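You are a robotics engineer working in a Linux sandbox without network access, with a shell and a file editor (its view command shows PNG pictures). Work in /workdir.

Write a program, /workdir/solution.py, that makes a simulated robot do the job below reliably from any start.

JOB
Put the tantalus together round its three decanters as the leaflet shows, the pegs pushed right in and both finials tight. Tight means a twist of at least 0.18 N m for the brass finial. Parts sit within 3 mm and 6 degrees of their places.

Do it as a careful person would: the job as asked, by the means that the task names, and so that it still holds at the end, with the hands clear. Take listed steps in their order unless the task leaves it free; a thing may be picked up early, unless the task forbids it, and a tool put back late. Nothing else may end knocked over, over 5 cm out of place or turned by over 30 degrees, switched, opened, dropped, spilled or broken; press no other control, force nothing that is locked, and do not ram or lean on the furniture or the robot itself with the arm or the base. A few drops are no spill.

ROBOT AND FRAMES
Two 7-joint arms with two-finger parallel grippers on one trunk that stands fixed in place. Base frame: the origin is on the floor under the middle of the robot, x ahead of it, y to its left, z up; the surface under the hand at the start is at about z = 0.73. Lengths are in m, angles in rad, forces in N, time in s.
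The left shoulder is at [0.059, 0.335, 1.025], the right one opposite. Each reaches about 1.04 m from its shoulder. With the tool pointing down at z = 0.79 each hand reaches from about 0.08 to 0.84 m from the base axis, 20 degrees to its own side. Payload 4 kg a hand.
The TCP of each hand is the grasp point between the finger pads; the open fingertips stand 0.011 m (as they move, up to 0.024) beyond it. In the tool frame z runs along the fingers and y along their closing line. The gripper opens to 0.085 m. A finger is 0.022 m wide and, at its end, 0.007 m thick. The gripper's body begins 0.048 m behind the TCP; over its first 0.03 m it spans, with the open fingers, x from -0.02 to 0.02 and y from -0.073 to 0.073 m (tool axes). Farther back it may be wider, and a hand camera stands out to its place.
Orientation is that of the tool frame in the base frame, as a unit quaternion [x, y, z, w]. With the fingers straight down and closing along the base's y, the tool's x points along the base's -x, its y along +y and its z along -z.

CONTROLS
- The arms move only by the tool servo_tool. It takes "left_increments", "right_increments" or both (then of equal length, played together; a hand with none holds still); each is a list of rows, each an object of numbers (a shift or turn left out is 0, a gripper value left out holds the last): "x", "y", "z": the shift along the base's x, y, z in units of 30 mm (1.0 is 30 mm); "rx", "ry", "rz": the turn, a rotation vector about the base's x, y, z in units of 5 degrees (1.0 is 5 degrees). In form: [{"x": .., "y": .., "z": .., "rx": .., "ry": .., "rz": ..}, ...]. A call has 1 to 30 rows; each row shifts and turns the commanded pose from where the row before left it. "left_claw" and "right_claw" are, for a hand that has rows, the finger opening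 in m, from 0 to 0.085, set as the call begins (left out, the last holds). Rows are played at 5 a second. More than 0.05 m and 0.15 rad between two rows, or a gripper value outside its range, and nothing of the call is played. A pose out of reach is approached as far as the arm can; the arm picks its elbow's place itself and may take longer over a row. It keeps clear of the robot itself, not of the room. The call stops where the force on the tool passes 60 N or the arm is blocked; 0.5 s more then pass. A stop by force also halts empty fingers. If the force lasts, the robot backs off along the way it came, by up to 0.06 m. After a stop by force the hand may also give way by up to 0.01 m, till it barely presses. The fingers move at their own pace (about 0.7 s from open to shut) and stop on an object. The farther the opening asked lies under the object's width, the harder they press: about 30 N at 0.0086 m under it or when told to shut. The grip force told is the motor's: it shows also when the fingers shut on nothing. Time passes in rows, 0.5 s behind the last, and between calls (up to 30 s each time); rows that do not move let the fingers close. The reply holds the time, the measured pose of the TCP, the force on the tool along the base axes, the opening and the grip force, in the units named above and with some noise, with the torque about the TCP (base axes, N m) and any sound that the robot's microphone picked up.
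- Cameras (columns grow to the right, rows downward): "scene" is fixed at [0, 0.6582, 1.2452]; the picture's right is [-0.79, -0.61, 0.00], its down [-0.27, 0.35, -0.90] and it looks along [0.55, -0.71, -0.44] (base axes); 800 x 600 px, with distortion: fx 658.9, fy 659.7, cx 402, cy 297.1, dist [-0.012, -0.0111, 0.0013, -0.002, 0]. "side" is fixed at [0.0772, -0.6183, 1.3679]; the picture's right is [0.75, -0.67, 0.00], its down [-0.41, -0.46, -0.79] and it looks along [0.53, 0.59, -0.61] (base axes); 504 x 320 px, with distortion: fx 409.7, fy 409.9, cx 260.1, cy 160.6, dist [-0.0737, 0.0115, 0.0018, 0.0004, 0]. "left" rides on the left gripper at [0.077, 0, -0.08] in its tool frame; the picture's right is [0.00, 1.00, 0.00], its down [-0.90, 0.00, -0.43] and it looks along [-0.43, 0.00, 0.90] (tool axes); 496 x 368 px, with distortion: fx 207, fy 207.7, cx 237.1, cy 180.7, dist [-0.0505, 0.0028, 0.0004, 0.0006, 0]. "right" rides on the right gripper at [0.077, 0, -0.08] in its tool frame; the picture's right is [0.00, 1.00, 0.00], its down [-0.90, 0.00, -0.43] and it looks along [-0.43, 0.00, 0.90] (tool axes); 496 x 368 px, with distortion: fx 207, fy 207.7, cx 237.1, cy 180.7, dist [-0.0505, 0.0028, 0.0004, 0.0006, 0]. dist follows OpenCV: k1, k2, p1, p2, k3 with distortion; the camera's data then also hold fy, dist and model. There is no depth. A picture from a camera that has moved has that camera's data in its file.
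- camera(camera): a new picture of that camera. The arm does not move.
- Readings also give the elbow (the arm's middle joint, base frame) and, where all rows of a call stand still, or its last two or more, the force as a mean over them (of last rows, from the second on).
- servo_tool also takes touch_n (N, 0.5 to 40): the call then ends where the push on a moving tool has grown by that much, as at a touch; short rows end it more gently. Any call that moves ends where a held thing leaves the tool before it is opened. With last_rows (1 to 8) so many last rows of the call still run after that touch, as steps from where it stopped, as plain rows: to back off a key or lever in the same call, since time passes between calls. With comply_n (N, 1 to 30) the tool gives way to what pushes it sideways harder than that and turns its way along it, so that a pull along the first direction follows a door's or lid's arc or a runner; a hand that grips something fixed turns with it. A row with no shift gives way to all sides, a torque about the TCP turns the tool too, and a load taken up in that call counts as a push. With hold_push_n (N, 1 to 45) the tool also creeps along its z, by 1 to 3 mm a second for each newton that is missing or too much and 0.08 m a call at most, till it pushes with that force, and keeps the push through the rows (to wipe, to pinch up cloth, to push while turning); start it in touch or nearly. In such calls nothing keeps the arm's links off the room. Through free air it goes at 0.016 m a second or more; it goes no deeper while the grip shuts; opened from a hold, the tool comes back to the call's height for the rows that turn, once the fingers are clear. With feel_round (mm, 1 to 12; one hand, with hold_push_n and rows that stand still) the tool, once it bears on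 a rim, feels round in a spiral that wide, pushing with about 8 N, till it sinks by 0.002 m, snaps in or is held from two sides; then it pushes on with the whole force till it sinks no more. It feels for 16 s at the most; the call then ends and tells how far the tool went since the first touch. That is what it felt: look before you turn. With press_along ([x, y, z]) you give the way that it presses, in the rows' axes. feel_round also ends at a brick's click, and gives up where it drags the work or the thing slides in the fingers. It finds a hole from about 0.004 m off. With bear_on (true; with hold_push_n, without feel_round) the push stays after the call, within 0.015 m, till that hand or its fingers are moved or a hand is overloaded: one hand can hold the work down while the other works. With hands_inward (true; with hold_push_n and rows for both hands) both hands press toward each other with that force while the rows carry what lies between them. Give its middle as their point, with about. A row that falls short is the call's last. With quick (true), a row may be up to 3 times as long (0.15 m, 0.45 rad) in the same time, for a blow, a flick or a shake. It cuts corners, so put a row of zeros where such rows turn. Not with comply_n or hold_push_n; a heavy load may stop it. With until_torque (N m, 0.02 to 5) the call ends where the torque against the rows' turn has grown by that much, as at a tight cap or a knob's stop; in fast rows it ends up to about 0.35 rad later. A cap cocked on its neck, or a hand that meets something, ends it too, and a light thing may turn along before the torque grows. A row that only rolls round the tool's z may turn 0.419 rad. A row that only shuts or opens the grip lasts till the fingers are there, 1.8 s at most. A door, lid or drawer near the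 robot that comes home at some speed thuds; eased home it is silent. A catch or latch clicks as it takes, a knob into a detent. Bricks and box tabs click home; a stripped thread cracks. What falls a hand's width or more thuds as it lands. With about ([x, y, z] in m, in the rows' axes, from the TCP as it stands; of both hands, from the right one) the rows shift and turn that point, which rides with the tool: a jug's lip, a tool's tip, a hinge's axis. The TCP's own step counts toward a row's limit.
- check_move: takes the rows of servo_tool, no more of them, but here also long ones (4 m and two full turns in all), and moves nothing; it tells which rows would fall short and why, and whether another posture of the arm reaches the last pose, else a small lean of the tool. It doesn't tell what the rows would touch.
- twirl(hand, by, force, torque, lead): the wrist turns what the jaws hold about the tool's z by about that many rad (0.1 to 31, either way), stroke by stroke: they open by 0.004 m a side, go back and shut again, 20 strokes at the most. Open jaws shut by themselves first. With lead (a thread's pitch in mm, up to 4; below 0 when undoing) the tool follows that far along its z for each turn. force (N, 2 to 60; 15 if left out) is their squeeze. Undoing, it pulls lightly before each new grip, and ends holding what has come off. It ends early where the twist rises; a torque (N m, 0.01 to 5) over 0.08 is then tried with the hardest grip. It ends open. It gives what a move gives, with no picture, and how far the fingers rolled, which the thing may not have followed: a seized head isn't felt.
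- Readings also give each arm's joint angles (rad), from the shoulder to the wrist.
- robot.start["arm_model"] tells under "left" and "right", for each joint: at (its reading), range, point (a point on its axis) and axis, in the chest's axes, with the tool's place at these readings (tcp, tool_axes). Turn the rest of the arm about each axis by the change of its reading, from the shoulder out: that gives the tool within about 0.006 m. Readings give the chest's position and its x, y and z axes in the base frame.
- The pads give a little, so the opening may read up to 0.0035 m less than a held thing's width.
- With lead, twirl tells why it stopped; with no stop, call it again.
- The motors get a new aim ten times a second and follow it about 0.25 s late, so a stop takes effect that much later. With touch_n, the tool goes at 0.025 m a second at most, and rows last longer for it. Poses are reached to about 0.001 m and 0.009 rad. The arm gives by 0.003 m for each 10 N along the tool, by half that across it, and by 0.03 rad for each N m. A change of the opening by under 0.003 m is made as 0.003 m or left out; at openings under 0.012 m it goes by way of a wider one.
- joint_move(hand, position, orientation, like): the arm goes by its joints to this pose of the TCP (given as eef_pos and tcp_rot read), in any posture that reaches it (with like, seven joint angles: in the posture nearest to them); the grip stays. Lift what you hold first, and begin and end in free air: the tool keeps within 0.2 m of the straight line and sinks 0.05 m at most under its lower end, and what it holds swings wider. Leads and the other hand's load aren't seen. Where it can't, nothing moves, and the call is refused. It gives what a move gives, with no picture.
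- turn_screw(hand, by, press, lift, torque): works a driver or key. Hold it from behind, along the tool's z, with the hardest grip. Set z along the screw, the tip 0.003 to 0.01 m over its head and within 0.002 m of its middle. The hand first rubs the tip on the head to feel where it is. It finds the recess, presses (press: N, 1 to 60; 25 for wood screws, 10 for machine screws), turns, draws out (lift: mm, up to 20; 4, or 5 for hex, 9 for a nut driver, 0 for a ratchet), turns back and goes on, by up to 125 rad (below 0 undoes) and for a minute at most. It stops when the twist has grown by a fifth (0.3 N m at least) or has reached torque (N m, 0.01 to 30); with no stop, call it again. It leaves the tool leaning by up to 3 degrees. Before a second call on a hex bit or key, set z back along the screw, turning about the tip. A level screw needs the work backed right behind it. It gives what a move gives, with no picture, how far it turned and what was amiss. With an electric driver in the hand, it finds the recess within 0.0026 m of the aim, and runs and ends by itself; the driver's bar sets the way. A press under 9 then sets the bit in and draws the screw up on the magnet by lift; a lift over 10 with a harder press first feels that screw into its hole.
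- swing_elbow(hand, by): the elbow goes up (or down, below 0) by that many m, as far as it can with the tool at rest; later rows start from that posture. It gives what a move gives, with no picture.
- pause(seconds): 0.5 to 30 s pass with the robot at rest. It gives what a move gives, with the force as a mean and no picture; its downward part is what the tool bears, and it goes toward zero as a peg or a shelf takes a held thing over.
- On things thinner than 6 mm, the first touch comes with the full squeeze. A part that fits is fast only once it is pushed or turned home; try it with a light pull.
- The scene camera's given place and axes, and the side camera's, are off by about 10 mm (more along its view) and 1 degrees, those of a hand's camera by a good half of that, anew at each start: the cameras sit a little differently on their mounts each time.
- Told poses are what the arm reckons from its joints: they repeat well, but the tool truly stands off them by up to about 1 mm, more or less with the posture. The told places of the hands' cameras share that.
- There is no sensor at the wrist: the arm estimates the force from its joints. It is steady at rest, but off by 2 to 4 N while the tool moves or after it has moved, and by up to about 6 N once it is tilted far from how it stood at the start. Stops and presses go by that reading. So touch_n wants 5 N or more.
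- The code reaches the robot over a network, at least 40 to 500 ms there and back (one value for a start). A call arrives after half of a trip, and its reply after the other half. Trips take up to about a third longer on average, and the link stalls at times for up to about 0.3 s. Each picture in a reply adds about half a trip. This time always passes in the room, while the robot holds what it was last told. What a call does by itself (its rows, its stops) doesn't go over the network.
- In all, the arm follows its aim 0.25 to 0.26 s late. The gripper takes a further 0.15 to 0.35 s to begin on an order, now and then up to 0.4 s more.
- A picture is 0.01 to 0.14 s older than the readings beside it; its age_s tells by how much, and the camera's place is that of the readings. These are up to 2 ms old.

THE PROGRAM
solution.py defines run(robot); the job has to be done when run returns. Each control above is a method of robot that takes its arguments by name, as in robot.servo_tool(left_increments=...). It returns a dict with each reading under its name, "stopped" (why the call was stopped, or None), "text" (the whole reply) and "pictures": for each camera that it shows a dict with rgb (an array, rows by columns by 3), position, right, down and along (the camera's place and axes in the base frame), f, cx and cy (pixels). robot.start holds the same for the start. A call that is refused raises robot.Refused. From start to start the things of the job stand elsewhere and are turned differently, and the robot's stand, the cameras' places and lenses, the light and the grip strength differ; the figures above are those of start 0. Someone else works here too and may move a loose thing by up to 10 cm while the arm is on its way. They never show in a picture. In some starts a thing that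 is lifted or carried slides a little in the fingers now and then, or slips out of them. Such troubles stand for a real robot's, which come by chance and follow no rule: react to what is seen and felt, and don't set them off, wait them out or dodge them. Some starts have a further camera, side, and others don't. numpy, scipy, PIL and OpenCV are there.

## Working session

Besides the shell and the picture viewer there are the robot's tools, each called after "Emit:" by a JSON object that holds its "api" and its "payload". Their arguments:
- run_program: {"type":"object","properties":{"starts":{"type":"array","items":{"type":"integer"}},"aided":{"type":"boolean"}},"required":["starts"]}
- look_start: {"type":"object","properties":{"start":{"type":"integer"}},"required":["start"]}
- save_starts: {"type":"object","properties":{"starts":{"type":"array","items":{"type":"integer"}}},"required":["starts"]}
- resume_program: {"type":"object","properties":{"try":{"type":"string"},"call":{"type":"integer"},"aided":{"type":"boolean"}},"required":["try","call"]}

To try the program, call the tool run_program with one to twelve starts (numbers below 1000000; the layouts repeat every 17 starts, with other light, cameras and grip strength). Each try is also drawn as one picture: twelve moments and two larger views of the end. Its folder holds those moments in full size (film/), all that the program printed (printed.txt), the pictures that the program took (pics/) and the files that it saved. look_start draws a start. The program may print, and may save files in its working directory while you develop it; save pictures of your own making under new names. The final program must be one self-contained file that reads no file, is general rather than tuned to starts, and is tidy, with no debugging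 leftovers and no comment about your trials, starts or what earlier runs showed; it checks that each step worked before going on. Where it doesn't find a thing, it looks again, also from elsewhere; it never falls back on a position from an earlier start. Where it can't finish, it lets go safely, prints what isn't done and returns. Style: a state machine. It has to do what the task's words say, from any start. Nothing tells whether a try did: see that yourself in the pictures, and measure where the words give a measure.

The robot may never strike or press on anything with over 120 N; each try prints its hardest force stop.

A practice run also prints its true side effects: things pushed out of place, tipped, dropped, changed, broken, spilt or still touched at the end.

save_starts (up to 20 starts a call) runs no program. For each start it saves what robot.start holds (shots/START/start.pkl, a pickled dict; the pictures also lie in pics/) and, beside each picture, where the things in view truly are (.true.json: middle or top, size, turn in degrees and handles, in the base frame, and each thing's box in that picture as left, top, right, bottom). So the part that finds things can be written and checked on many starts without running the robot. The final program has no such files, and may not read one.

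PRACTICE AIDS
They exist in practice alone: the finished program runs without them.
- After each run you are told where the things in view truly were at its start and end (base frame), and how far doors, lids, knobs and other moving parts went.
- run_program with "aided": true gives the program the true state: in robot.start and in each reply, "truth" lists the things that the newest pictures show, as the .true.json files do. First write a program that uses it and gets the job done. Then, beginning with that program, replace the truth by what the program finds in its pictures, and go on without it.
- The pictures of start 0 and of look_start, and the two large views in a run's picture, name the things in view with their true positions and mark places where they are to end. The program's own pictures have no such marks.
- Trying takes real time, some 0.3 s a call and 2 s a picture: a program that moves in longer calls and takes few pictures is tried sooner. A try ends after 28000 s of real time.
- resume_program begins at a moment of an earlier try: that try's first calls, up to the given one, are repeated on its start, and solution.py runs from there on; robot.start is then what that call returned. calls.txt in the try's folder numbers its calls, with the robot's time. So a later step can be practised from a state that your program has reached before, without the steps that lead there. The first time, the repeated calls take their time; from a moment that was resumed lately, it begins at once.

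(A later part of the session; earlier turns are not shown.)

```bash
cd /workdir && cat src/h_job.py
```

```text
# ---------------------------------------------------------------- the job

TWIST, THREAD_PITCH = 0.25, 1.0
MOST_SETBACKS, MOST_ROUNDS = 10, 40


class Job(Worker):
    """The state machine: each state does one piece of work and names the state that follows."""

    def __init__(self, robot):
        super().__init__(robot)
        self.steps, self.plinth_placed = leaflet(self.world), False
        self.rounds, self.setbacks = Counter(), Counter()

    def run(self):
        state = "survey"
        while state != "end":
            self.rounds[state] += 1
            try:
                state = getattr(self, state)()
            except Setback as setback:
                print(f"{state}: {setback}")
                self.setbacks[state] += 1
                state = "recover" if self.setbacks[state] <= MOST_SETBACKS else "give_up"
            if self.rounds[state] > MOST_ROUNDS:
                state = "give_up"

    # ---- states

    def survey(self):
        """Look over the table, first from high up and then closer, and find what is not known."""
        world, first = self.world, self.rounds["survey"] == 1
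        views = [view for arm in self.arms.values() for view in self.look_over(arm, self.rounds["survey"] - 1)]
        volume = Volume(views)
        world.note_table(volume.bare_table())
        mounts = [arm.mount for arm in self.arms.values()] if world.plinth.pose is None else []
        self.find_plinth(views, volume, mounts)
        self.verify(views)
        lost = [part for part in world.parts if not part.sure]
        world.search([part for part in lost if part.shape in (LEAFLET, BAR, POST, DECANTER)], views, volume)
        if first or any(not part.sure for part in lost):
            for hand in HANDS[::-1]:
                views += self.look_round(world.plinth.centre - 0.04 * X, 0.13, [hand])
            world.put(world.plinth, world.refit(world.plinth, world.plinth.pose, views, 6, mounts=mounts)[0])
            self.verify(views)
            world.search([part for part in world.parts if not part.sure], views, Volume(views))
        for part in lost:
            if part.sure and part in world.pieces and not (first and self.lies_as_usual(part)):
                world.reorient(part, self.look_round(part.centre, 0.08) or views)
        world.table |= cv2.dilate(footprints(world.around(*world.fixtures)), np.ones((11, 11)))
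        if missing := [part.name for part in world.pieces if not part.sure]:
            raise Setback("not found: " + ", ".join(missing))
        return "make_room" if all(part.sure for part in world.fixtures) or self.rounds["survey"] > 2 else "survey"

    def seek(self):
        """Look for a lost part round the place where it was last."""
        world = self.world
        for part in [part for part in world.pieces if not part.sure][:1]:
            views = self.look_round(np.r_[part.centre[:2], TABLE], 0.24 if part.shape is POST else 0.18)
            self.verify(views)
            world.search([part], views, Volume(views), norm(FLOOR[..., :2] - part.centre[:2], axis=-1) < 0.2)
            if part.sure:
                world.reorient(part, self.look_round(part.centre, 0.08) or views)
            return "seek" if part.sure else "survey"
        return "make_room"

    def make_room(self):
        """Take the bar from behind the plinth, where the work will shut it off."""
        world = self.world
        if not self.open_slots("pegs"):
            self.keep_free = []
            return "posts"
        self.keep_free = [Part("room to work", WORK_ROOM, pose=work_pose(world, self.steps))]
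        if gaps(BAR.spheres(), world.bar.pose, self.keep_free) > 0:
            return "posts"
        self.bring(world.bar)
        return "make_room"

    def posts(self):
        return "posts" if self.stand_in_place("posts") else "pegs" if self.plinth_placed else "move_plinth"

    def move_plinth(self):
        """Slide the plinth to where nothing fixed is before the peg holes."""
        world, plinth = self.world, self.world.plinth
        goal = work_pose(world, self.steps) if self.open_slots("pegs") else plinth.pose
        self.plinth_placed = stride(between(plinth.pose, goal)) < MM
        if self.plinth_placed:
            return "pegs"
        self.keep_free[0].pose = goal
        if self.clear_away(PLINTH.spheres(), np.array([plinth.pose, *straight(plinth.pose, goal, 6)])[1:]):
            return "move_plinth"
        arm, tool = self.approach(plinth.pose @ WEB_GRIPS, WEB + SLACK, [plinth])
        if not arm:
            raise Setback("the hands don't get at the plinth")
        hold, arm.way_back = inv(plinth.pose) @ tool, arm.pose
        self.spot(plinth, [self.see(arm)], 10 * MM)
        self.settle(arm, backed(plinth.pose @ hold))
        self.creep(arm, plinth.pose @ hold, "plinth")
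        self.set_claw(arm, 0)
        try:
            self.slide(arm, goal @ hold, 4 * MM, touch_n=15)
        finally:
            world.put(plinth, at_rest(PLINTH, arm.pose @ inv(hold)))
        self.let_go(arm)
        self.spot(plinth, [self.see(arm)])
        return "move_plinth"

    def pegs(self):
        """Push a peg right in, with the other hand behind the plinth."""
        world, plinth = self.world, self.world.plinth
        for slot in self.open_slots("pegs")[:1]:
            options = teams(slot, plinth.pose, world.around(plinth, slot.part))
            if not options:
                return self.clear_lane(slot)
            pushers = {pusher for _, pusher, _ in options}
            if slot.part:
                arm, _ = self.approach((slot.part.pose @ PUSHER)[None], 40 * MM, [slot.part], pushers)
                if not arm:
                    raise Setback("the hands don't get at the peg")
            else:
                arm = self.fetch(slot, pushers)
            if arm:
                self.locate(slot, [self.see(arm)])
                stay, options = self.other(arm), teams(slot, plinth.pose, world.around(plinth, slot.part, arm.load))
                self.back_up(stay, [tool for _, pusher, tool in options if pusher == arm.hand])
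                if arm.load:
                    self.feed(arm, stay, slot)
                slot.done = self.drive_home(arm, stay, slot)
                self.slide(stay, shift(10 * MM * plinth.pose[:3, 1]) @ stay.pose)
                self.withdraw(stay)
                if not slot.done:
                    raise Setback("the peg is not right in")
            return "pegs"
        self.keep_free = []
        return "decanters"

    def decanters(self):
        return "decanters" if self.stand_in_place("decanters") else "stoppers"

    def stoppers(self):
        """Push a stopper into its decanter: in the fingers and then, if need be, with their tips."""
        for slot in self.open_slots("stoppers")[:1]:
            if slot.part:
                self.press_on_top(slot)
            elif arm := self.fetch(slot):
                self.insert(arm, slot)
                self.let_go(arm)
                self.inspect(slot, arm)
            return "stoppers"
        return "bar"

    def bar(self):
        return "bar" if self.stand_in_place("bar") else "finials"

    def finials(self):
        """Start a finial on its stud, or twirl one that is started until it is tight."""
        for slot in self.open_slots("finials")[:1]:
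            if slot.part:
                self.tighten(slot)
            elif arm := self.fetch(slot):
                self.insert(arm, slot)
                arm.load, arm.way_back = None, backed(arm.pose)
                self.call("twirl", hand=arm.hand, by=4.0, torque=TWIST, lead=THREAD_PITCH)
                self.withdraw(arm)
            return "finials"
        return "check"

    def check(self):
        """Look the whole over; what stands out of its place gets another push or turn."""
        world = self.world
        views = self.look_round(world.plinth.centre + 0.1 * Z, 0.2)
        for step in ("pegs", "finials") if self.rounds["check"] == 1 else ():
            for slot in self.steps[step]:
                near = world.best_views(slot.part, slot.part.pose, views)
                slot.done = len(near) < 2 or not (2.5 if step == "pegs" else 5) * MM < self.measure(slot, near) < np.inf
        return "make_room" if any(map(self.open_slots, self.steps)) else "finish"

    def recover(self):
        """Get both hands free and empty, so that the work can go on from what is there."""
        arms = sorted(self.arms.values(), key=lambda arm: arm.load is not None)
        for arm in arms:
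            if arm.load and arm.load.slot:
                arm.load, arm.way_back = None, backed(arm.pose)
            if not arm.load and 4 * MM < arm.width:
                self.set_claw(arm, arm.width + 6 * MM)
        inside = {arm: straight(arm.pose, arm.way_back, 12) for arm in arms if arm.way_back is not None}
        for arm in inside:
            arm.way_back = None
        if inside:
            self.play(inside)
        for arm in arms:
            if arm.load:
                self.put_anywhere(arm)
            self.park(arm)
        known = self.world.plinth.sure and all(part.pose is not None for part in self.world.pieces)
        return "seek" if known else "survey"

    def give_up(self):
        """Let go safely, as far as that can be done, and tell what is left."""
        try:
            self.recover()
        except Setback as setback:
            print(f"giving up: {setback}")
            for arm in self.arms.values():
                self.set_down_here(arm)
        left = [f"{len(slots)} of the {step}" for step in self.steps if (slots := self.open_slots(step))]
        print("Not done: " + ", ".join(left) if left else "All parts are in, but could not be checked.")
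        return "end"

    def finish(self):
        for arm in self.arms.values():
            self.park(arm)
        print("The tantalus is together.")
        return "end"

    # ---- pieces of work

    def open_slots(self, step):
        """The slots of a step that are still to do: the begun ones, then those with the nearest parts."""
        def farness(slot):
            return min((part.centre[0] for part in slot.parts if part.sure), default=0) - bool(slot.part)

        return sorted((slot for slot in self.steps[step] if not slot.done), key=farness)

    def find_plinth(self, views, volume, mounts):
        """Find the plinth; the first time, that also shows how the cameras sit on the hands."""
        world, plinth = self.world, self.world.plinth
        poses = volume.candidates(plinth, PLINTH.rests[0], FLOOR.reshape(-1, 3), 1)
        for pose in ([] if mounts else [plinth.pose]) + poses:
            pose, quality = world.refit(plinth, PLINTH.like(pose, turn(-Z * np.pi / 2)), views, 12, mounts=mounts)
            if quality > 0.55:
                return world.put(plinth, pose)
        for mount in mounts:
            mount[:] = UPRIGHT
        raise Setback("the plinth is not found")

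    def verify(self, views):
        """Bring the places of the loose parts up to date; those that are gone become unsure."""
        for part in self.world.loose():
            near = self.world.best_views(part, part.pose, views)
            if len(near) > 1:
                part.pose, quality = self.world.refit(part, part.pose, near, 6)
                part.sure = quality > FOUND

    @staticmethod
    def lies_as_usual(part):
        usual = IN_GROOVE if part.shape is PEG else part.shape.rests[0]
        return abs(part.pose[2, 2] - usual[2, 2]) < 0.1 and abs(part.pose[2, 3] - TABLE - usual[2, 3]) < 4 * MM

    def fetch(self, slot, hands=HANDS):
        """Do the next move toward filling a slot; gives the arm if it holds the part before it."""
        home = slot.place(self.world.plinth.pose)
        part = min((part for part in slot.parts if not part.slot),
                   key=lambda part: (part.snags, norm(part.centre - home[:3, 3])))
        part.dropped_in = [] if part.shape is PEG else [shift(Z * slot.short) @ home]
        stop_short = home[:3, 2] * min(slot.short, 0)
        return self.bring(part, Goal(shift(stop_short) @ home, slot.way_out(home) - stop_short, hands))

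    def stand_in_place(self, step):
        """Work on the next part of a step that only has to be set in; tells whether there is one."""
        for slot in self.open_slots(step)[:1]:
            if arm := self.fetch(slot):
                self.insert(arm, slot)
                part, slot.out = arm.load, 0
                self.let_go(arm)
                slot.done = self.inspect(slot, arm) < 4 * MM
                if not slot.done:
                    part.slot = None
                    raise Setback(f"the {part.name} does not sit right")
                part.pose[2, 3] -= slot.out
            return True
        return False

    def clear_lane(self, slot):
        """Move a loose part that keeps the hands from a peg hole, or else the plinth."""
        world, pose = self.world, self.world.plinth.pose
        options = teams(slot, pose, world.around(world.plinth, slot.part, *world.loose()))
        if not options:
            return "move_plinth"
        home, backstop = pose @ slot.pose, shift(10 * MM * pose[:3, 1]) @ options[0][2]
        lane = shift(np.outer((0, 0.5, 1), slot.way_out(home))) @ home @ PUSHER
        if not (self.clear_away(ROUND_A_PEG, lane) or self.clear_away(
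                SHUT, np.array([options[0][2], backstop, backed(backstop, HOVER / 2), backed(backstop)]))):
            raise Setback("the way to the peg hole can't be cleared")
        return "pegs"

    def press_on_top(self, slot):
        """Press a stopper down with the shut fingertips, until these feel it to be home."""
        part, home = slot.part, slot.place(self.world.plinth.pose)
        top = apply(home, Z * (STOPPER.high[2] + tip_reach(0)))[0]
        arm, tool = self.approach(shift(top + Z * (slot.out + 6 * MM)) @ STOPPER.spins @ DOWN, 0, [part])
        if not arm:
            raise Setback(f"the hands don't get at the {part.name}")
        arm.way_back = arm.pose
        self.slide(arm, tool, 5 * MM, touch_n=7)
        for limit in (22, 34, 48):
            _, stalled = self.push(arm, -Z, arm.pose[2, 3] - top[2] + 6 * MM, limit)
            slot.out = arm.pose[2, 3] - top[2]
            if slot.out < 1.5 * MM:
                break
        self.withdraw(arm)
        if not stalled:
            part.sure, part.slot = False, None
            raise Setback(f"the {part.name} is not in its place")
        part.pose, slot.done = shift(Z * slot.out) @ home, slot.out < 3 * MM
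        if not slot.done:
            raise Setback(f"the {part.name} does not go right down")

    def tighten(self, slot):
        """Grip a finial afresh over its stud and twirl it until the twist is reached."""
        part, grip = slot.part, min(HOLDS[FINIAL], key=lambda hold: hold.cost)
        arm, tool = self.approach(shift(part.pose[:3, 3]) @ FINIAL.spins @ grip.pose, grip.width + SLACK, [part])
        if not arm:
            raise Setback("the hands don't get at the finial")
        if self.inspect(slot, arm) > slot.depth - 2 * MM:
            part.slot = None
            raise Setback("the finial is not on its stud")
        tool[:3, 3] = part.pose[:3, 3] + grip.pose[:3, 3]
        arm.way_back = backed(tool)
        self.settle(arm, arm.way_back)
        self.creep(arm, tool, part.name)
        self.settle(arm, tool)
        for _ in range(5):
            stopped = self.call("twirl", hand=arm.hand, by=12.0, torque=TWIST, lead=THREAD_PITCH)["stopped"]
            if stopped:
                break
        slot.out = max(0, slot.out + arm.pose[2, 3] - tool[2, 3])
        self.let_go(arm)
        slot.done = self.inspect(slot, arm) < 5 * MM and "torque asked" in (stopped or "")
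        if not slot.done:
            raise Setback("the finial is not tight")

    def set_down_here(self, arm):
        """As a last resort, lower the load onto whatever is under it and leave it there."""
        try:
            if arm.load:
                self.lower(arm, shift(Z * -headroom(arm.spheres(), arm.pose)) @ arm.pose)
                self.let_go(arm)
        except Setback as setback:
            print(f"giving up: {setback}")


def run(robot):
    Job(robot).run()
```

```bash
cd /workdir && cat src/g_skills.py
```

```text
# ---------------------------------------------------------------- skills

HIGH_VIEWS = ((0.45, 0.15, 10), (0.62, 0.22, 20), (0.5, 0.38, 90),
              (0.55, 0.05, 90), (0.5, 0.18, 180), (0.52, 0.17, 260))
USUAL_JOINTS = [0.0, 0.2, 0.0, 1.5, 0.0, 1.4, 1.8]
STILL, HELD, SLID = (0.01,) * 6, (0.6, 0.3, 0.6, 0.3, 0.5, 0.3), (5, 0.4, 5, 0.5, 6, 0.5)
SEATED, AMISS = (1.2, 1.2, 1.5, 0.7, 0.7, 1.5), (3, 3, 8, 3, 3, 3)
NUDGES = [np.sqrt(0.9 * k) * np.array([np.cos(2.4 * k), np.sin(2.4 * k)]) for k in range(14)]


def tool_at(hand, x, y, z, heading):
    """The pose of a tool that points down, with y and the heading counted outward."""
    return to_poses(np.array([x, OUTWARD[hand] * y, z, 0, 0, OUTWARD[hand] * heading * DEG]))


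class Worker(Rig):
    """What the robot can do with the things on the table: look, take, put down and fit."""

    def __init__(self, robot):
        super().__init__(robot)
        self.world, self.lights, self.keep_free = World(), {}, []

    # ---- getting about

    def obstacles(self, arm, *left_out):
        return self.world.around(arm.load, *left_out) + [Part("hand", HAND, pose=self.other(arm).pose)]

    def inland(self):
        """The bounds within which parts are carried: well over the table."""
        return self.world.top + [[0.08], [-0.08]]

    def try_travel(self, arm, tool, claw=None):
        """Go to a tool pose by a clear path; tells whether there is one."""
        if arm.swivel > 0.5 and not arm.tangled:
            self.call("swing_elbow", hand=arm.hand, by=0.3)
        path = find_path(arm.hand, arm.state, to_states(arm.hand, tool), arm.spheres(claw),
                         self.obstacles(arm), self.inland() if arm.load else None)
        if path is None or not self.can_follow(arm, path):
            return False
        self.follow(arm, path, claw)
        return True

    def travel(self, arm, tool, claw=None):
        if not self.try_travel(arm, tool, claw):
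            raise Setback(f"there is no clear path for the {arm.hand} hand")

    def park(self, arm):
        """Take an arm out of the other's way; one that is tangled gets its usual posture back."""
        parked, high = tool_at(arm.hand, 0.43, 0.47, 1.05, 80), tool_at(arm.hand, 0.44, 0.33, 1.11, 80)
        if not arm.tangled and (stride(between(arm.pose, parked)) < 20 * MM or self.try_travel(arm, parked)):
            return
        for _ in range(6):
            if arm.pose[2, 3] > 1.09 or any(self.try_travel(arm, tool_at(arm.hand, 0.42, 0.3, 1.1, heading))
                                            for heading in (180, 100, 260, 40, 320)):
                self.call("joint_move", hand=arm.hand, position=high[:3, 3].tolist(), like=USUAL_JOINTS,
                          orientation=Rotation.from_matrix(high[:3, :3]).as_quat().tolist())
                break
            self.creep(arm, shift(LIFT) @ backed(arm.pose, 10 * MM), "free air")
        self.travel(arm, parked)

    def get_ready(self, arm):
        """Leave the table to one arm."""
        self.park(self.other(arm))
        if arm.tangled:
            self.park(arm)

    def approach(self, tools, opening, left_out=(), hands=HANDS, costs=0, hover=HOVER):
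        """Hover before the handiest of some tool poses; gives the arm and the pose, or Nones."""
        options = []
        for arm in (self.arms[hand] for hand in hands):
            total = costs + 0.4 * stride(to_states(arm.hand, tools) - arm.state) + effort(
                arm.hand, tools, [-hover * tools[:, :3, 2]], hand_spheres(opening), self.world.around(*left_out))
            options += [(total[k], arm, tools[k]) for k in np.flatnonzero(np.isfinite(total))]
        for _, arm, tool in sorted(options, key=lambda option: option[0])[:8]:
            self.get_ready(arm)
            if self.try_travel(arm, backed(tool, hover), opening):
                return arm, tool
        return None, None

    def withdraw(self, arm):
        """Leave the things by the way that the hand came."""
        self.slide(arm, arm.way_back)
        arm.way_back = None

    # ---- looking

    def see(self, arm):
        view = self.look(arm)
        view.sort_colours(self.lights[arm.hand])
        return view

    def look_over(self, arm, attempt):
        """Pictures of the table from high up; each further attempt looks from elsewhere."""
        self.get_ready(arm)
        views, other_way = [], np.sin(2.0 * attempt) * np.array([-0.05, 0.08, 25])
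        for x, y, heading in HIGH_VIEWS + other_way:
            if any(self.try_travel(arm, tool_at(arm.hand, x, y, z, heading), OPEN) for z in (1.02, 1.07)):
                views.append(self.look(arm))
        if not views:
            raise Setback(f"the {arm.hand} hand gets nowhere to look")
        if arm.hand not in self.lights:
            self.lights[arm.hand] = table_light(views)
        for view in views:
            view.sort_colours(self.lights[arm.hand])
        return views

    def look_round(self, point, distance, hands=HANDS):
        """Pictures of a point from four sides, with the tool a distance from it or more."""
        views = []
        for side in range(4):
            heading, lean, across, farther = grid(90 * side + np.array([-30, 0, 30]), (0, -25, 25),
                                                  (0, -25, 25), (0, 0.05, 0.11)).T
            states = np.c_[np.tile(point, (len(lean), 1)), np.c_[across, lean, heading] * DEG]
            tools = to_poses(states) @ shift(np.outer(distance + farther, -Z))
            costs = 10 * farther + (abs(across) + abs(lean + 10)) / 80
            clear = gaps(hand_spheres(OPEN), tools, self.world.around()) > 0.9 * BERTH
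            arm, _ = self.approach(tools[clear], OPEN, (), hands, costs[clear], 0)
            if arm:
                views.append(self.see(arm))
        return views

    def spot(self, part, views, within=np.inf):
        """Note where a part, or the plinth, lies now; that should be near where it was."""
        pose, quality = self.world.follow_up(part, views)
        if quality < FOUND or stride(between(part.pose, pose)) > within:
            part.sure = False
            raise Setback(f"the {part.name} is not where it was")
        self.world.put(part, pose)

    def track(self, arm, view):
        """Note how the load sits in the fingers now."""
        near = STILL if arm.load.colour in ORDER else HELD
        pose, quality = self.world.follow_up(arm.load, [view], doubt(near, arm.pose), doubt(SLID, arm.pose))
        if quality > FOUND:
            arm.load.pose, arm.grip = pose, inv(pose) @ arm.pose

    def locate(self, slot, views):
        """Note where the plinth and what bears a slot stand; gives the slot's place."""
        world, plinth = self.world, self.world.plinth
        for host in slot.hosts:
            world.find_upright(host.part, host.part.shape.like(plinth.pose @ host.pose, host.part.pose), views)
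        near = [] if slot.hosts else world.best_views(plinth, plinth.pose, views)
        if near and slot.parts[0].shape is DECANTER:
            pose, quality = world.refit(plinth, plinth.pose, near, 3, STANDING)
            return slot.place(pose if quality > 0.6 else plinth.pose)
        if near:
            self.spot(plinth, near)
        return slot.place(plinth.pose)

    def measure(self, slot, views):
        """How far a part stands out of its slot, by the views; endless if it is awry or gone."""
        part, home = slot.part, self.locate(slot, views)
        home = part.shape.like(home, part.pose)
        part.pose = home @ shift(Z * np.sign(slot.depth) * slot.out)
        pose, quality = self.world.follow_up(part, views, doubt(SEATED, home), doubt(AMISS, home))
        middle = shift(part.shape.middle)
        off = between(UPRIGHT, inv(home @ middle) @ pose @ middle)
        if quality < FOUND or norm(off[:2]) > 4 * MM + 0.05 * abs(off[2]) or norm(off[3:]) > 7 * DEG:
            return np.inf
        part.pose, slot.out = shift(home[:3, :3] @ off[:3]) @ home, off[2] * np.sign(slot.depth)
        return slot.out

    def inspect(self, slot, arm):
        """Look how a part sits in its slot; gives how far it stands out."""
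        part, out = slot.part, self.measure(slot, [self.see(arm)])
        if np.isinf(out):
            part.sure, part.slot = False, None
            raise Setback(f"the {part.name} is not in its place")
        return out

    # ---- taking and leaving

    def take(self, arm, part, leg):
        """Grip a part as a leg says, wherever the camera then shows it to be, and lift it."""
        hold = inv(part.pose) @ leg.take
        self.travel(arm, backed(leg.take), leg.width + SLACK)
        for _ in range(3):
            view = self.see(arm)
            self.spot(part, [view], 20 * MM)
            error = stride(between(arm.pose, backed(part.pose @ hold)))
            self.settle(arm, backed(part.pose @ hold))
            if error < 4 * MM:
                break
        arm.way_back = arm.pose
        self.creep(arm, part.pose @ hold, part.name)
        pose, quality = self.world.follow_up(part, [view, self.see(arm)])
        if quality > FOUND and stride(between(arm.pose, pose @ hold)) < 6 * MM:
            part.pose = pose
        self.settle(arm, part.pose @ hold)
        self.set_claw(arm, 0)
        if abs(arm.width - leg.width) > 4 * MM:
            self.set_claw(arm, leg.width + SLACK)
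            part.sure = False
            raise Setback(f"the fingers did not get the {part.name}")
        left_over = between(UPRIGHT, inv(part.pose @ hold) @ arm.pose) * (1, 0, 1, 0, 1, 0)
        arm.load, arm.grip, arm.way_back = part, hold @ moved(UPRIGHT, left_over), shift(LIFT) @ arm.pose
        self.withdraw(arm)

    def let_go(self, arm):
        """Open the fingers and draw them back."""
        arm.load, arm.way_back = None, backed(arm.pose)
        self.set_claw(arm, arm.width + 0.7 * SLACK)
        self.withdraw(arm)

    def put_down(self, arm, pose):
        """Set the load down on the table, from where it hangs over its place."""
        part = arm.load
        self.track(arm, self.see(arm))
        tool = part.shape.like(pose, part.pose) @ arm.grip
        arm.way_back = shift(LIFT) @ tool
        self.settle(arm, arm.way_back)
        self.lower(arm, tool)
        self.let_go(arm)
        part.pose = at_rest(part.shape, part.pose)
        self.spot(part, [self.see(arm)], 20 * MM)

    def put_anywhere(self, arm):
        """Set the load down at the handiest free place."""
        part, spheres, options = arm.load, hand_spheres(arm.width + SLACK), []
        for pose, cost, _ in stops(self.world, part, self.keep_free):
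            poses = pose @ part.shape.spins
            drops = (-headroom(spheres, poses @ arm.grip)).clip(0, 0.02)
            poses = shift(np.outer(drops, Z)) @ poses
            tools = shift(2 * MM * Z) @ poses @ arm.grip
            costs = (cost + 100 * drops + 0.6 * stride(to_states(arm.hand, tools) - arm.state)
                     + effort(arm.hand, tools, [LIFT], spheres, self.obstacles(arm)))
            options += [(costs[k], poses[k]) for k in np.argsort(costs)[:2] if np.isfinite(costs[k])]
        for _, pose in sorted(options, key=lambda option: option[0])[:12]:
            if self.try_travel(arm, shift(LIFT) @ pose @ arm.grip):
                return self.put_down(arm, pose)
        raise Setback(f"there is no place to put the {part.name} down")

    def can_carry(self, arm, part, leg, way):
        """Whether there are clear paths, within the arm's reach, for all of a leg."""
        take, leave = (to_states(arm.hand, tool) for tool in (leg.take, leg.leave))
        hover, lifted, before = (state + np.r_[by, 0, 0, 0] for state, by in (
            (take, -HOVER * leg.take[:3, 2]), (take, LIFT), (leave, way)))
        laden = np.vstack([hand_spheres(leg.width), part.shape.spheres(inv(part.pose) @ leg.take)])
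        there = find_path(arm.hand, arm.state, hover, arm.spheres(leg.width + SLACK), self.obstacles(arm))
        if there is None:
            return False
        onward = find_path(arm.hand, lifted, before, laden, self.obstacles(arm, part), self.inland())
        return onward is not None and self.can_follow(arm, np.array([*there, take, *onward, leave]))

    def bring(self, part, goal=None, waiting=()):
        """Do the next move toward a goal, or set a part aside.

        Gives the arm if it now holds the part before the goal. waiting lists the parts for
        which this one is being taken out of the way.
        """
        world, states = self.world, [arm.state for arm in self.arms.values()]
        for leg in itertools.islice(plan(world, part, goal, world.around(part), self.keep_free, states), 30):
            arm, way = self.arms[leg.hand], goal.way if leg.stop is None else LIFT
            self.get_ready(arm)
            part.tried[leg.hand, leg.hold] += 1
            if self.can_carry(arm, part, leg, way):
                pose = leg.leave @ inv(leg.take) @ part.pose
                self.take(arm, part, leg)
                self.travel(arm, shift(way) @ pose @ arm.grip)
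                return arm if leg.stop is None else self.put_down(arm, pose)
        fixed = world.around(part, *(other for other in world.loose() if other not in waiting))
        for leg in itertools.islice(plan(world, part, goal, fixed, self.keep_free, states), 10):
            tools = np.array([leg.take, backed(leg.take), leg.leave, backed(leg.leave)])
            if len(waiting) < 3 and self.clear_away(hand_spheres(leg.width + SLACK), tools, (*waiting, part)):
                return None
        part.snags, part.sure = part.snags + 1, False
        raise Setback(f"the hands don't get at the {part.name}")

    def clear_away(self, spheres, tools, waiting=()):
        """Move the loose part that is most in the way of spheres; tells whether there is one."""
        near = {part: gaps(spheres, tools, [part]).min() for part in self.world.loose() if part not in waiting}
        part = min(near, key=near.get, default=None)
        if part is None or near[part] > 8 * MM:
            return False
        self.bring(part, None, waiting)
        return True

    # ---- fitting

    def line_up(self, arm, slot, views):
        """Hold the load squarely before its slot; gives the tool's pose for the load at home."""
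        for _ in range(4):
            views.append(self.see(arm))
            self.track(arm, views[-1])
            home = self.locate(slot, views)
            tool = arm.load.shape.like(home, arm.load.pose) @ arm.grip
            before = shift(slot.way_out(home)) @ tool
            error = stride(between(arm.pose, before))
            if min(headroom(arm.spheres(), before), gaps(hand_spheres(arm.width), before, self.obstacles(arm))) < 0:
                raise Setback(f"the {arm.load.name} sits awry in the fingers")
            if error > 12 * MM:
                self.travel(arm, before)
                views.clear()
            self.settle(arm, before)
            if error < 1.5 * MM:
                break
        arm.way_back = arm.pose
        return tool

    def look_along(self, arm):
        """Pictures from either side of the hand's place, along the load, and back to that place."""
        start, views = arm.pose, []
        along = arm.load.pose[:3, 0] * np.sign(arm.load.pose[:3, 0] @ start[:3, 0])
        for by in (-0.07, 0.1):
            if self.try_travel(arm, shift(along * by + (-0.045, 0, 0.02)) @ start):
                views.append(self.see(arm))
        self.travel(arm, start)
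        return views

    def insert(self, arm, slot):
        """Lower the load into its slot until it bears, trying again where it meets the rim."""
        part, plinth = arm.load, self.world.plinth
        views = self.look_along(arm) if len(slot.hosts) == 2 else []
        for nudge in NUDGES:
            tool = shift(plinth.pose[:3, :2] @ nudge * slot.play) @ self.line_up(arm, slot, views)
            self.settle(arm, shift(Z * (slot.depth + 8 * MM)) @ tool)
            self.lower(arm, shift(Z * slot.short) @ tool)
            if part.shape is STOPPER:
                self.push(arm, -Z, arm.pose[2, 3] - tool[2, 3] + 7 * MM, 20)
            self.track(arm, self.see(arm))
            slot.out = part.pose[2, 3] - slot.place(plinth.pose)[2, 3]
            if slot.out < -5 * MM:
                break
            if slot.out < slot.within:
                part.slot, arm.way_back = slot, None
                return
            self.slide(arm, shift(Z * (slot.depth + slot.lead - slot.out)) @ arm.pose)
            del views[2 * (len(slot.hosts) == 2):]
        plinth.sure = False
        raise Setback(f"the {part.name} does not go in")

    def feed(self, arm, stay, slot):
        """Push the peg in the fingers most of the way into its hole, against the other hand."""
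        for nudge in NUDGES:
            tool = self.line_up(arm, slot, [])
            home = slot.place(self.world.plinth.pose)
            ahead = home[:3, 2]
            self.settle(arm, shift(slot.way_out(home) + home[:3, :2] @ nudge * slot.play) @ tool)
            gone, _ = self.push(arm, ahead, 12 * MM - slot.lead, 14, stay)
            if gone > 6 * MM - slot.lead:
                arm.load.slot, arm.load, arm.way_back = slot, None, None
                gone += self.push(arm, ahead, slot.short - slot.depth - slot.lead - gone, 21, stay)[0]
                slot.out = -slot.depth - slot.lead - gone
                slot.part.pose = home @ shift(-Z * slot.out)
                return self.let_go(arm)
            self.withdraw(arm)
        raise Setback("the peg does not go in")

    def back_up(self, stay, tools):
        """Set a shut hand against the back of the plinth, in one of some tool poses."""
        back = self.world.plinth.pose[:3, 1]
        for tool in tools[:10]:
            behind = shift(10 * MM * back) @ tool
            if self.try_travel(stay, backed(behind), 0):
                stay.way_back = backed(behind)
                self.creep(stay, behind, "back of the plinth")
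                return self.creep(stay, shift(-1.5 * MM * back) @ tool, "back of the plinth")
        raise Setback("the other hand does not get behind the plinth")

    def drive_home(self, arm, stay, slot):
        """Push a peg that sticks out with the shut fingertips; tells whether it is then home."""
        out = self.inspect(slot, arm)
        for limit in (22, 36):
            home = slot.place(self.world.plinth.pose)
            tool = shift(-home[:3, 2] * (out + 5 * MM)) @ home @ PUSHER
            arm.way_back = backed(tool)
            self.slide(arm, arm.way_back, claw=0)
            self.creep(arm, tool, "peg")
            self.settle(arm, tool)
            gone, stalled = self.push(arm, home[:3, 2], out + 12 * MM, limit, stay)
            self.slide(arm, shift(-5 * MM * home[:3, 2]) @ arm.pose)
            self.withdraw(arm)
            self.set_claw(arm, 40 * MM)
            slot.out = max(0, out + 5 * MM - gone)
            out = self.inspect(slot, arm)
            if stalled and out < 1.5 * MM:
                return True
        return False
```

```bash
cd /workdir && cat src/f_robot.py src/e_plans.py
```

```text
# ---------------------------------------------------------------- the robot

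ROW_UNITS = np.repeat((30 * MM, 5 * DEG), 3)
OPEN, GIVE_ALONG = 85 * MM, 0.25 * MM


def to_rows(poses):
    steps = (between(a, b) / ROW_UNITS for a, b in zip(poses, poses[1:]))
    return [dict(zip(("x", "y", "z", "rx", "ry", "rz"), map(float, step))) for step in steps]


def straight(start, goal, count):
    """Evenly spaced poses along the straight way to a goal."""
    motion = between(start, goal)
    return [moved(start, motion * (k + 1) / count) for k in range(count)]


def backed(tool, by=HOVER):
    """A tool pose drawn back along the fingers."""
    return tool @ shift(-Z * by)


class Arm:
    """One arm: its last readings, its camera and the part that it holds.

    grip is the tool's pose in the frame of the load. While the hand is in among things,
    way_back holds the free pose that it came from. A folded wrist is bent the other way round,
    and swivel is the turn of the upper arm, which is 0 with the elbow at its highest.
    """

    def __init__(self, hand, start):
        self.hand = hand
        self.load = self.grip = self.way_back = None
        self.read(start)
        self.mount = np.eye(4)
        self.camera_in_tool = inv(self.pose) @ camera_pose(start["pictures"][hand])

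    def read(self, reply):
        self.pose = shift(reply[self.hand + "_eef_pos"])
        self.pose[:3, :3] = Rotation.from_quat(reply[self.hand + "_tcp_rot"]).as_matrix()
        joints = reply[self.hand + "_joint angles"]
        self.twist, self.folded = np.pi - OUTWARD[self.hand] * joints[6], joints[5] < 0
        self.swivel, self.width = abs(joints[2]), reply[self.hand + "_width"]
        self.force = np.array(reply.get(self.hand + "_mean force", reply[self.hand + "_force"]))
        if self.load:
            self.load.pose = self.pose @ inv(self.grip)

    @property
    def state(self):
        return to_states(self.hand, self.pose, None if self.folded else self.twist)

    @property
    def tangled(self):
        return self.folded or self.swivel > 1.6

    def spheres(self, opening=None):
        """What moves with the tool: the hand, also at a new opening, and its load."""
        spheres = [hand_spheres(width) for width in (self.width, opening) if width is not None]
        if self.load:
            spheres.append(self.load.shape.spheres(self.grip))
        return np.vstack(spheres)


class Rig:
    """Both arms, moved along lists of tool poses."""

    def __init__(self, robot):
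        self.robot = robot
        self.arms = {hand: Arm(hand, robot.start) for hand in HANDS}

    def other(self, arm):
        return self.arms[HANDS[1 - HANDS.index(arm.hand)]]

    def call(self, control, **arguments):
        """Use a control and take its readings in; gives the reply."""
        try:
            reply = getattr(self.robot, control)(**arguments)
        except self.robot.Refused as refusal:
            raise Setback(f"{control} was refused: {refusal}") from refusal
        for arm in self.arms.values():
            arm.read(reply)
        for arm in self.arms.values():
            if arm.load and ("left the tool" in (reply["stopped"] or "") or arm.width < 4 * MM):
                lost, arm.load = arm.load, None
                lost.sure = False
                raise Setback(f"the {lost.name} slipped out of the fingers")
        return reply

    def play(self, paths, claw=None, still=2, **options):
        """Move arms through equally long lists of poses; tells whether a touch ended the move."""
        rows = {arm: to_rows([arm.pose, *poses]) + [{"x": 0.0}] * still for arm, poses in paths.items()}
        for first in range(0, max(map(len, rows.values())), 30):
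            for arm in rows:
                options[arm.hand + "_increments"] = rows[arm][first:first + 30]
                if claw is not None:
                    options[arm.hand + "_claw"] = float(np.clip(claw, 0, OPEN))
            stopped = self.call("servo_tool", **options)["stopped"]
            if stopped and "as much as was asked" in stopped:
                return True
            if stopped:
                raise (Blocked if "blocked" in stopped else Setback)(stopped)
        return False

    def slide(self, arm, goal, step=15 * MM, **options):
        """Go straight to a tool pose; tells whether a touch ended the move."""
        motion = between(arm.pose, goal)
        count = int(max(norm(motion[:3]) / step, norm(motion[3:]) / min(0.12, 6 * step))) + 1
        return self.play({arm: straight(arm.pose, goal, count)}, **options)

    def settle(self, arm, goal):
        """Go to a near tool pose in free air, correcting for what the joints fall short by."""
        for _ in range(4):
            error = stride(between(arm.pose, goal) * (1, 1, 1, 0.4, 0.4, 0.4))
            if error < 0.6 * MM or self.slide(arm, goal, 5 * MM, touch_n=12):
                break

    def creep(self, arm, goal, what):
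        """Go straight and slowly to a tool pose where nothing should be met."""
        if self.slide(arm, goal, 5 * MM, touch_n=10):
            raise Setback(f"the {arm.hand} hand met something on its way to the {what}")

    def lower(self, arm, goal):
        """Go down toward a tool pose, and a little beyond, until the load bears; then ease off."""
        free = arm.force[2]
        if not self.slide(arm, goal, 4 * MM, touch_n=7):
            self.slide(arm, shift(-6 * MM * Z) @ goal, 2 * MM, touch_n=7)
        self.play({arm: []}, still=3)
        if arm.force[2] - free > 5:
            self.slide(arm, shift(Z * GIVE_ALONG * (arm.force[2] - free - 3)) @ arm.pose)

    def push(self, arm, ahead, distance, limit, stay=None):
        """Push step by step, by a distance or up to a force, and ease off again.

        The hand that is to stay backs the work and keeps its place. Gives how far the push
        went, and whether the force ended it.
        """
        starts = {each: each.pose for each in (arm, stay) if each}
        free, step = arm.force, (6 if stay else 2.5) * MM

        def gone():
            moves = [between(start, each.pose)[:3] @ ahead for each, start in starts.items()]
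            return moves[0] - sum(moves[1:])

        def force():
            return (free - arm.force) @ ahead

        def advance(by):
            goals = {**starts, arm: shift(ahead * (gone() + by)) @ starts[arm]}
            self.play({each: straight(each.pose, goal, 3) for each, goal in goals.items()}, still=3)

        try:
            for _ in range(45):
                if gone() > distance - MM or force() > limit:
                    break
                advance(min(step, distance - gone() + 1.5 * MM))
            result = gone(), force() > limit
        except Blocked:
            result = gone(), True
        for _ in range(15):
            if force() > 4:
                advance(-step * min(1, force() / 8))
        return result

    def set_claw(self, arm, opening):
        self.play({arm: []}, claw=opening, still=5)

    def can_follow(self, arm, path):
        """Whether the robot itself finds that the arm gets along a path of states."""
        lengths = stride(np.diff(path, axis=0)) + 1e-6
        counts = 1 + ((30 - len(lengths)) * lengths / lengths.sum()).astype(int)
        states = [np.linspace(a, b, n + 1)[1:] for a, b, n in zip(path, path[1:], counts)]
        rows = to_rows([arm.pose, *to_poses(np.vstack(states))])
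        try:
            reply = self.robot.check_move(**{arm.hand + "_increments": rows})
        except self.robot.Refused:
            return False
        return not any("would fall short" in key for key in reply)

    def follow(self, arm, path, claw=None):
        """Travel along a path of states, easing into each corner."""
        step = (30 if arm.load else 42) * MM
        poses = []
        for a, b in zip(path, path[1:]):
            count = int(max(norm(b[:3] - a[:3]) / step, norm(b[3:] - a[3:]) / 0.135)) + 1
            shares = np.r_[0.5:count, count, count] / count
            poses += list(to_poses(a + np.outer(shares, b - a)))
        self.play({arm: poses}, claw=claw, still=1)
        if stride(between(arm.pose, poses[-1])) > 6 * MM:
            self.slide(arm, poses[-1])
        if stride(between(arm.pose, poses[-1])) > 6 * MM:
            raise Setback(f"the {arm.hand} arm fell short of its goal")

    def look(self, arm):
        picture = self.robot.camera(camera=arm.hand)["pictures"][arm.hand]
        arm.pose = camera_pose(picture) @ inv(arm.camera_in_tool)
        if arm.load:
            arm.load.pose = arm.pose @ inv(arm.grip)
        return View(picture, arm.mount, arm.pose, arm.width, arm.load)


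# ---------------------------------------------------------------- grips and plans

HOVER, LIFT, SLACK = 55 * MM, 30 * MM * Z, 18 * MM

Hold = namedtuple("Hold", "pose width cost")
Goal = namedtuple("Goal", "pose way hands")
Leg = namedtuple("Leg", "hand hold width take leave stop")


def holds(shape, height, width, tilts, backs, rolls=(0,), spin=0, aside=0, cost=0):
    """Tool poses in a part's frame for gripping it at a height on its axis, or aside (mm, degrees).

    The tool is tilted about the closing line, rolled across it, and kept back from the axis.
    The first of each list is the best.
    """
    found = []
    for tilt, back, roll in itertools.product({*tilts, *np.negative(tilts)}, backs,
                                              {*rolls, *np.negative(rolls)}):
        pose = (turn(Z * spin * DEG) @ shift((aside * MM, 0, height * MM)) @ turn(X * roll * DEG)
                @ turn(Y * tilt * DEG) @ DOWN @ shift(-Z * back * MM))
        if gaps(hand_spheres(width * MM + SLACK), pose, [Part("held", shape, pose=UPRIGHT)]) > 2 * MM:
            awkward = abs(abs(tilt) - tilts[0]) / 70 + abs(back - backs[0]) / 10 + abs(roll) / 60
            found.append(Hold(pose, width * MM, cost + awkward))
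    return found


HOLDS = {
    POST: (holds(POST, 106, 26, (65, 57, 48, 75, 90, 105), (10,), spin=90)
           + holds(POST, 106, 46, (65, 57, 75, 90), (10, 18), cost=0.5)),
    PEG: (holds(PEG, 0, 15, (110,), (15,))
          + holds(PEG, 4, 15, (90, 100), (18, 19.5), cost=0.6)),
    DECANTER: (holds(DECANTER, 123, 29, range(0, 76, 15), (14,))
               + holds(DECANTER, 55, 58, (60, 75, 90), (5,), cost=1.5)),
    STOPPER: (holds(STOPPER, 38, 29, range(0, 91, 15), (10, 14, 17))
              + holds(STOPPER, 5, 16, (115, 100, 130), (16,), cost=1.5)
              + holds(STOPPER, 26, 52, (0,), (14, 18), (90,), cost=3)),
    BAR: (holds(BAR, 49.7, 12, (0, 20), (10, 19), (0, 15, 28, 40, 55, 75, 95))
          + [hold for aside in (0, 70, -70, 110, -110)
             for hold in holds(BAR, 6.75, 13.5, (0, 35), (14,), (90,), aside=aside, cost=abs(aside) / 50)]),
    FINIAL: (holds(FINIAL, 11.3, 26, range(0, 91, 15), (15.7, 18, 20))
             + holds(FINIAL, 13, 26, (0,), (16,), (90,), cost=3)),
}


def rate(shape, options, pose, way, obstacles, least_gap=2.5 * MM):
    """The cost, by hand, hold and spin, of taking or leaving a part that comes or goes by a way."""
    costs = np.empty((len(HANDS), len(options), len(shape.spins)))
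    tools = pose @ shape.spins @ np.array([hold.pose for hold in options])[:, None]
    widths = np.array([hold.width for hold in options])
    for (k, hand), width in itertools.product(enumerate(HANDS), set(widths)):
        alike = tools[widths == width]
        costs[k, widths == width] = effort(hand, alike, (way, -HOVER * alike[..., :3, 2]),
                                           hand_spheres(width + SLACK), obstacles, least_gap)
    return costs


def stops(world, part, keep_free):
    """Free places to put a part down at: for each its pose, its cost and the number of its rest."""
    clearance = world.clearance(world.around() + keep_free)
    spots = FLOOR[::3, ::3][clearance[::3, ::3] > 25 * MM]
    found = []
    for number, rest in enumerate(part.shape.rests[:2] if len(spots) else ()):
        for heading in headings(part.shape, rest, 8 if number else 12):
            skin = apply(heading @ rest, part.shape.skin[::2])
            room = clearance[to_cells(spots[:, None] + skin)].min(1)
            for handy in grid((0.4, 0.55)[:1 + (part.shape.round and not number)], (0.3, 0, -0.3), [TABLE]):
                costs = norm(spots - handy, axis=1) + 3 * (1 - room.clip(max=0.06) / 0.06) ** 2
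                k = costs.argmin()
                if room[k] > 15 * MM:
                    found.append((shift(spots[k]) @ heading @ rest, costs[k] + 0.5 * number, number))
    return found


def plan(world, part, goal, obstacles, keep_free, tool_states):
    """Yield first legs, the best first, of ways to bring a part to a goal.

    Without a goal any free place will do. The way may lead by stops on the table, where the
    part is turned over, gripped anew or left for the other hand. A hold costs more each time
    that it has been tried on the part, so that the plans don't go round in circles.
    """
    shape, options = part.shape, HOLDS[part.shape]
    own = np.array([[hold.cost + 0.4 * part.tried[hand, h] for h, hold in enumerate(options)] for hand in HANDS])
    first = rate(shape, options, part.pose, LIFT, obstacles, (0.5 if part.snags else 1.5) * MM) + own[..., None]
    poses, rates, to_go = [], [], []
    if goal:
        poses, rates, to_go = [goal.pose], [rate(shape, options, goal.pose, goal.way, obstacles)], [0]
        rates[0][[hand not in goal.hands for hand in HANDS]] = np.inf
        if shape is FINIAL:
            rates[0][:, [hold.pose[2, 2] > -0.999 for hold in options]] = np.inf
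    if np.isinf(first).all() or (goal and np.isinf(rates[0]).all()):
        return
    for by_stops in (False, True) if goal else (True,):
        if by_stops:
            for pose, cost, number in stops(world, part, [] if goal else keep_free):
                poses.append(pose)
                rates.append(rate(shape, options, shift(2 * MM * Z) @ pose, LIFT, obstacles) + cost / 2)
                to_go.append(np.inf if goal or number else cost / 2)
        if not poses:
            return
        best = np.array(rates).min(-1)
        links = 1 + (best[:, None] + best + own).min((-1, -2))
        for _ in range(3):
            to_go = list(np.minimum(to_go, (links + to_go).min(1)))
        totals = first.min(-1) + best + np.reshape(to_go, (-1, 1, 1))
        legs = []
        for stop, k, h in zip(*np.unravel_index(np.argsort(totals, None)[:12], totals.shape)):
            takes, leaves = (pose @ shape.spins @ options[h].pose for pose in (part.pose, poses[stop]))
            a, b = to_states(HANDS[k], takes), to_states(HANDS[k], leaves)
            costs = (to_go[stop] + first[k, h][:, None] + rates[stop][k, h]
                     + 0.3 * stride(a - tool_states[k])[:, None] + 0.6 * stride(a[:, None] - b))
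            for _ in range(3):
                i, j = np.unravel_index(costs.argmin(), costs.shape)
                if costs[i, j] < (20 if by_stops else 3):
                    legs.append((costs[i, j], Leg(HANDS[k], h, options[h].width, takes[i], leaves[j],
                                                  None if goal and not stop else poses[stop])))
                near = 2 if shape.round else 0
                costs[max(i - near, 0):i + near + 1] = costs[:, max(j - near, 0):j + near + 1] = np.inf
        yield from (leg for _, leg in sorted(legs, key=lambda entry: entry[0]))


# ---------------------------------------------------------------- the leaflet

class Slot:
    """A place on the plinth for one of some parts, and the slots of what bears it.

    The part goes in along its axis by depth, and waits before that by lead farther out. A light
    touch leaves it short of home by short. All three count along the part's z. A part that
    stands out by more than within has met the rim; out is how far the one in the slot does.
    play is how far a part may be off to the side and still go in.
    """

    def __init__(self, parts, pose, depth, lead, short=0.0, within=9 * MM, hosts=(), play=MM):
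        self.parts, self.pose, self.hosts, self.play = parts, pose, hosts, play
        self.depth, self.lead, self.short, self.within = depth, lead, short, within
        self.out, self.done = 0.0, False

    @property
    def part(self):
        return next((part for part in self.parts if part.slot is self), None)

    def place(self, plinth_pose):
        """The pose of a part that is home, given where the parts that bear it stand."""
        pose = plinth_pose @ self.pose
        if self.hosts:
            spots = np.array([apply(host.part.pose, Z * (self.pose[2, 3] + self.depth - host.pose[2, 3]))[0]
                              for host in self.hosts])
            pose[:2, 3] = spots.mean(0)[:2]
            if len(spots) == 2:
                across = spots[1] - spots[0]
                pose[:3, :3] = turn(Z * np.arctan2(across[1], across[0]))[:3, :3]
        return pose

    def way_out(self, pose):
        """The shift from a part's pose at home to where it waits before going in."""
        return pose[..., :3, 2] * (self.depth + self.lead)


def leaflet(world):
    """The steps of the leaflet, each with the slots that it fills, from left to right."""
    ends, foot = (-POST_SPAN, POST_SPAN), PLINTH_TOP - TENON
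    stud = STUD_TOP - POST_TOP
    posts = [Slot(world.posts, shift((x, 0, foot)), TENON, 12 * MM) for x in ends]
    pegs = [Slot(world.pegs, shift((x, -PLINTH_FRONT - PEG_HEAD, PEG_HEIGHT)) @ turn(-X * np.pi / 2),
                 PEG_HEAD - PEG_LENGTH, -8 * MM, short=-18 * MM) for x in ends]
    decanters = [Slot([part], shift((k * POCKET_PITCH, 0, POCKET_FLOOR)), PLINTH_TOP - POCKET_FLOOR,
                      12 * MM, play=1.6 * MM) for part, k in zip(world.decanters, (-1, 0, 1))]
    stoppers = [Slot([part], host.pose @ shift(Z * (NECK_TOP - PLUG)), PLUG, 20 * MM, 13 * MM, 13 * MM,
                     [host], 1.4 * MM)
                for part, host in zip(world.stoppers, decanters)]
    bar = [Slot([world.bar], shift(Z * (foot + POST_TOP)), stud, 12 * MM, hosts=posts)]
    finials = [Slot(world.finials, host.pose @ shift(Z * (POST_TOP + BAR_THICK)), stud - BAR_THICK,
                    30 * MM, 6.5 * MM, 9 * MM, [host], 0.7 * MM) for host in posts]
    return dict(posts=posts, pegs=pegs, decanters=decanters, stoppers=stoppers, bar=bar, finials=finials)


SHUT, ROUND_A_PEG = hand_spheres(0), np.vstack([hand_spheres(0), hand_spheres(15 * MM + SLACK)])
PUSHER = (turn(X * np.pi / 2) @ shift((0, -18.7 * MM, 17.3 * MM))
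          @ turn(Z * np.pi / 2) @ turn(Y * -20 * DEG) @ DOWN)
WEB_GRIPS = np.array([shift((x, 0, 46.5 * MM)) @ turn(Z * way) @ DOWN
                      for x in (-POCKET_PITCH / 2, POCKET_PITCH / 2) for way in (np.pi / 2, -np.pi / 2)])
WEB, WORK_ROOM = 11.5 * MM, Shape(blocks=[((0, 0, 50), (380, 420, 100))])


def backstop_poses():
    """Poses of a shut hand that touches the plinth from behind, beside a post at x = 0."""
    plinth, post = Part("plinth", PLINTH, pose=UPRIGHT), Part("post", POST, pose=shift(Z * 7 * MM))
    back, aside, heading, half = grid((0, 5), (-35, -30, -25, 25, 30, 35), (83, 90, 97), (0, 180)).T * DEG
    tools = (turn(np.outer(back, -X)) @ turn(np.outer(aside, Y))
             @ turn(np.outer(heading + half, Z)) @ DOWN)
    tools[:, :3, 3] = (0, PLINTH_FRONT + 20 * MM, 18 * MM) - 21 * MM * tools[:, :3, 2]
    tools[:, 1, 3] -= gaps(SHUT[SHUT[:, 2] > 5 * MM], tools, [plinth])
    return tools[(gaps(SHUT, tools, [plinth]) > -0.3 * MM) & (gaps(SHUT, tools, [post]) > 8 * MM)]


BACKSTOPS = backstop_poses()


def lane_costs(slot, plinth_poses, obstacles):
    """For each hand, the cost of pushing a peg all the way into its slot."""
    poses = plinth_poses @ slot.pose
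    return np.array([effort(hand, poses @ PUSHER, [slot.way_out(poses)], ROUND_A_PEG, obstacles, 4 * MM)
                     for hand in HANDS])


def teams(slot, plinth_pose, obstacles):
    """Ways to push a peg, the best first: the cost, the pushing hand and the other's pose."""
    lanes = lane_costs(slot, plinth_pose[None], obstacles)[:, 0]
    tools = plinth_pose @ shift(X * slot.pose[0, 3]) @ BACKSTOPS
    back = plinth_pose[:3, 1] * 10 * MM
    found = []
    for pusher, backer, lane in zip(HANDS, HANDS[::-1], lanes):
        costs = lane + effort(backer, tools, [back, back - HOVER * tools[:, :3, 2]], SHUT, obstacles)
        found += [(cost, pusher, tool) for cost, tool in zip(costs, tools) if np.isfinite(cost)]
    return sorted(found, key=lambda entry: entry[0])


def work_pose(world, steps):
    """A pose of the plinth, near its present one, where the hands get at peg holes and studs."""
    moves = grid(np.arange(-0.09, 0.091, 0.01), np.arange(-0.12, 0.121, 0.006), np.arange(-12, 13, 4) * DEG)
    poses = turn(np.outer(moves[:, 2], Z)) @ world.plinth.pose
    poses[:, :3, 3] = world.plinth.pose[:3, 3] + moves * (1, 1, 0)
    far = norm(moves[:, :2], axis=1)
    costs = 10 * far + 60 * (far - 0.04).clip(0) + 2 * abs(moves[:, 2]) + 0.5 * (stride(moves) > MM)
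    fixtures = [part for part in world.fixtures if part.sure]
    costs[gaps(PLINTH.spheres(), poses, fixtures) < 12 * MM] = np.inf
    costs[world.clearance([])[to_cells(apply(poses, PLINTH.skin))].min(1) == 0] += 3
    for peg, finial in zip(steps["pegs"], steps["finials"]):
        costs += lane_costs(peg, poses, fixtures).min(0) if not peg.done else 0
        tools = poses @ finial.pose @ shift(Z * 33 * MM) @ turn(np.outer((0, np.pi), Z))[:, None] @ DOWN
        costs += np.min([effort(hand, tools, [HOVER * Z], SHUT, []) for hand in HANDS], axis=(0, 1))
    best, least = None, np.inf
    for k in np.argsort(costs)[:300]:
        if costs[k] >= least:
            break
        cost = costs[k]
        for peg in steps["pegs"]:
            team = teams(peg, poses[k], fixtures)[:1]
            cost += 0 if peg.done else team[0][0] - lane_costs(peg, poses[[k]], fixtures).min() if team else np.inf
        if cost < least:
            best, least = poses[k], cost
    if best is None:
        raise Setback("there is no place for the plinth where the hands get at it")
    return best
```

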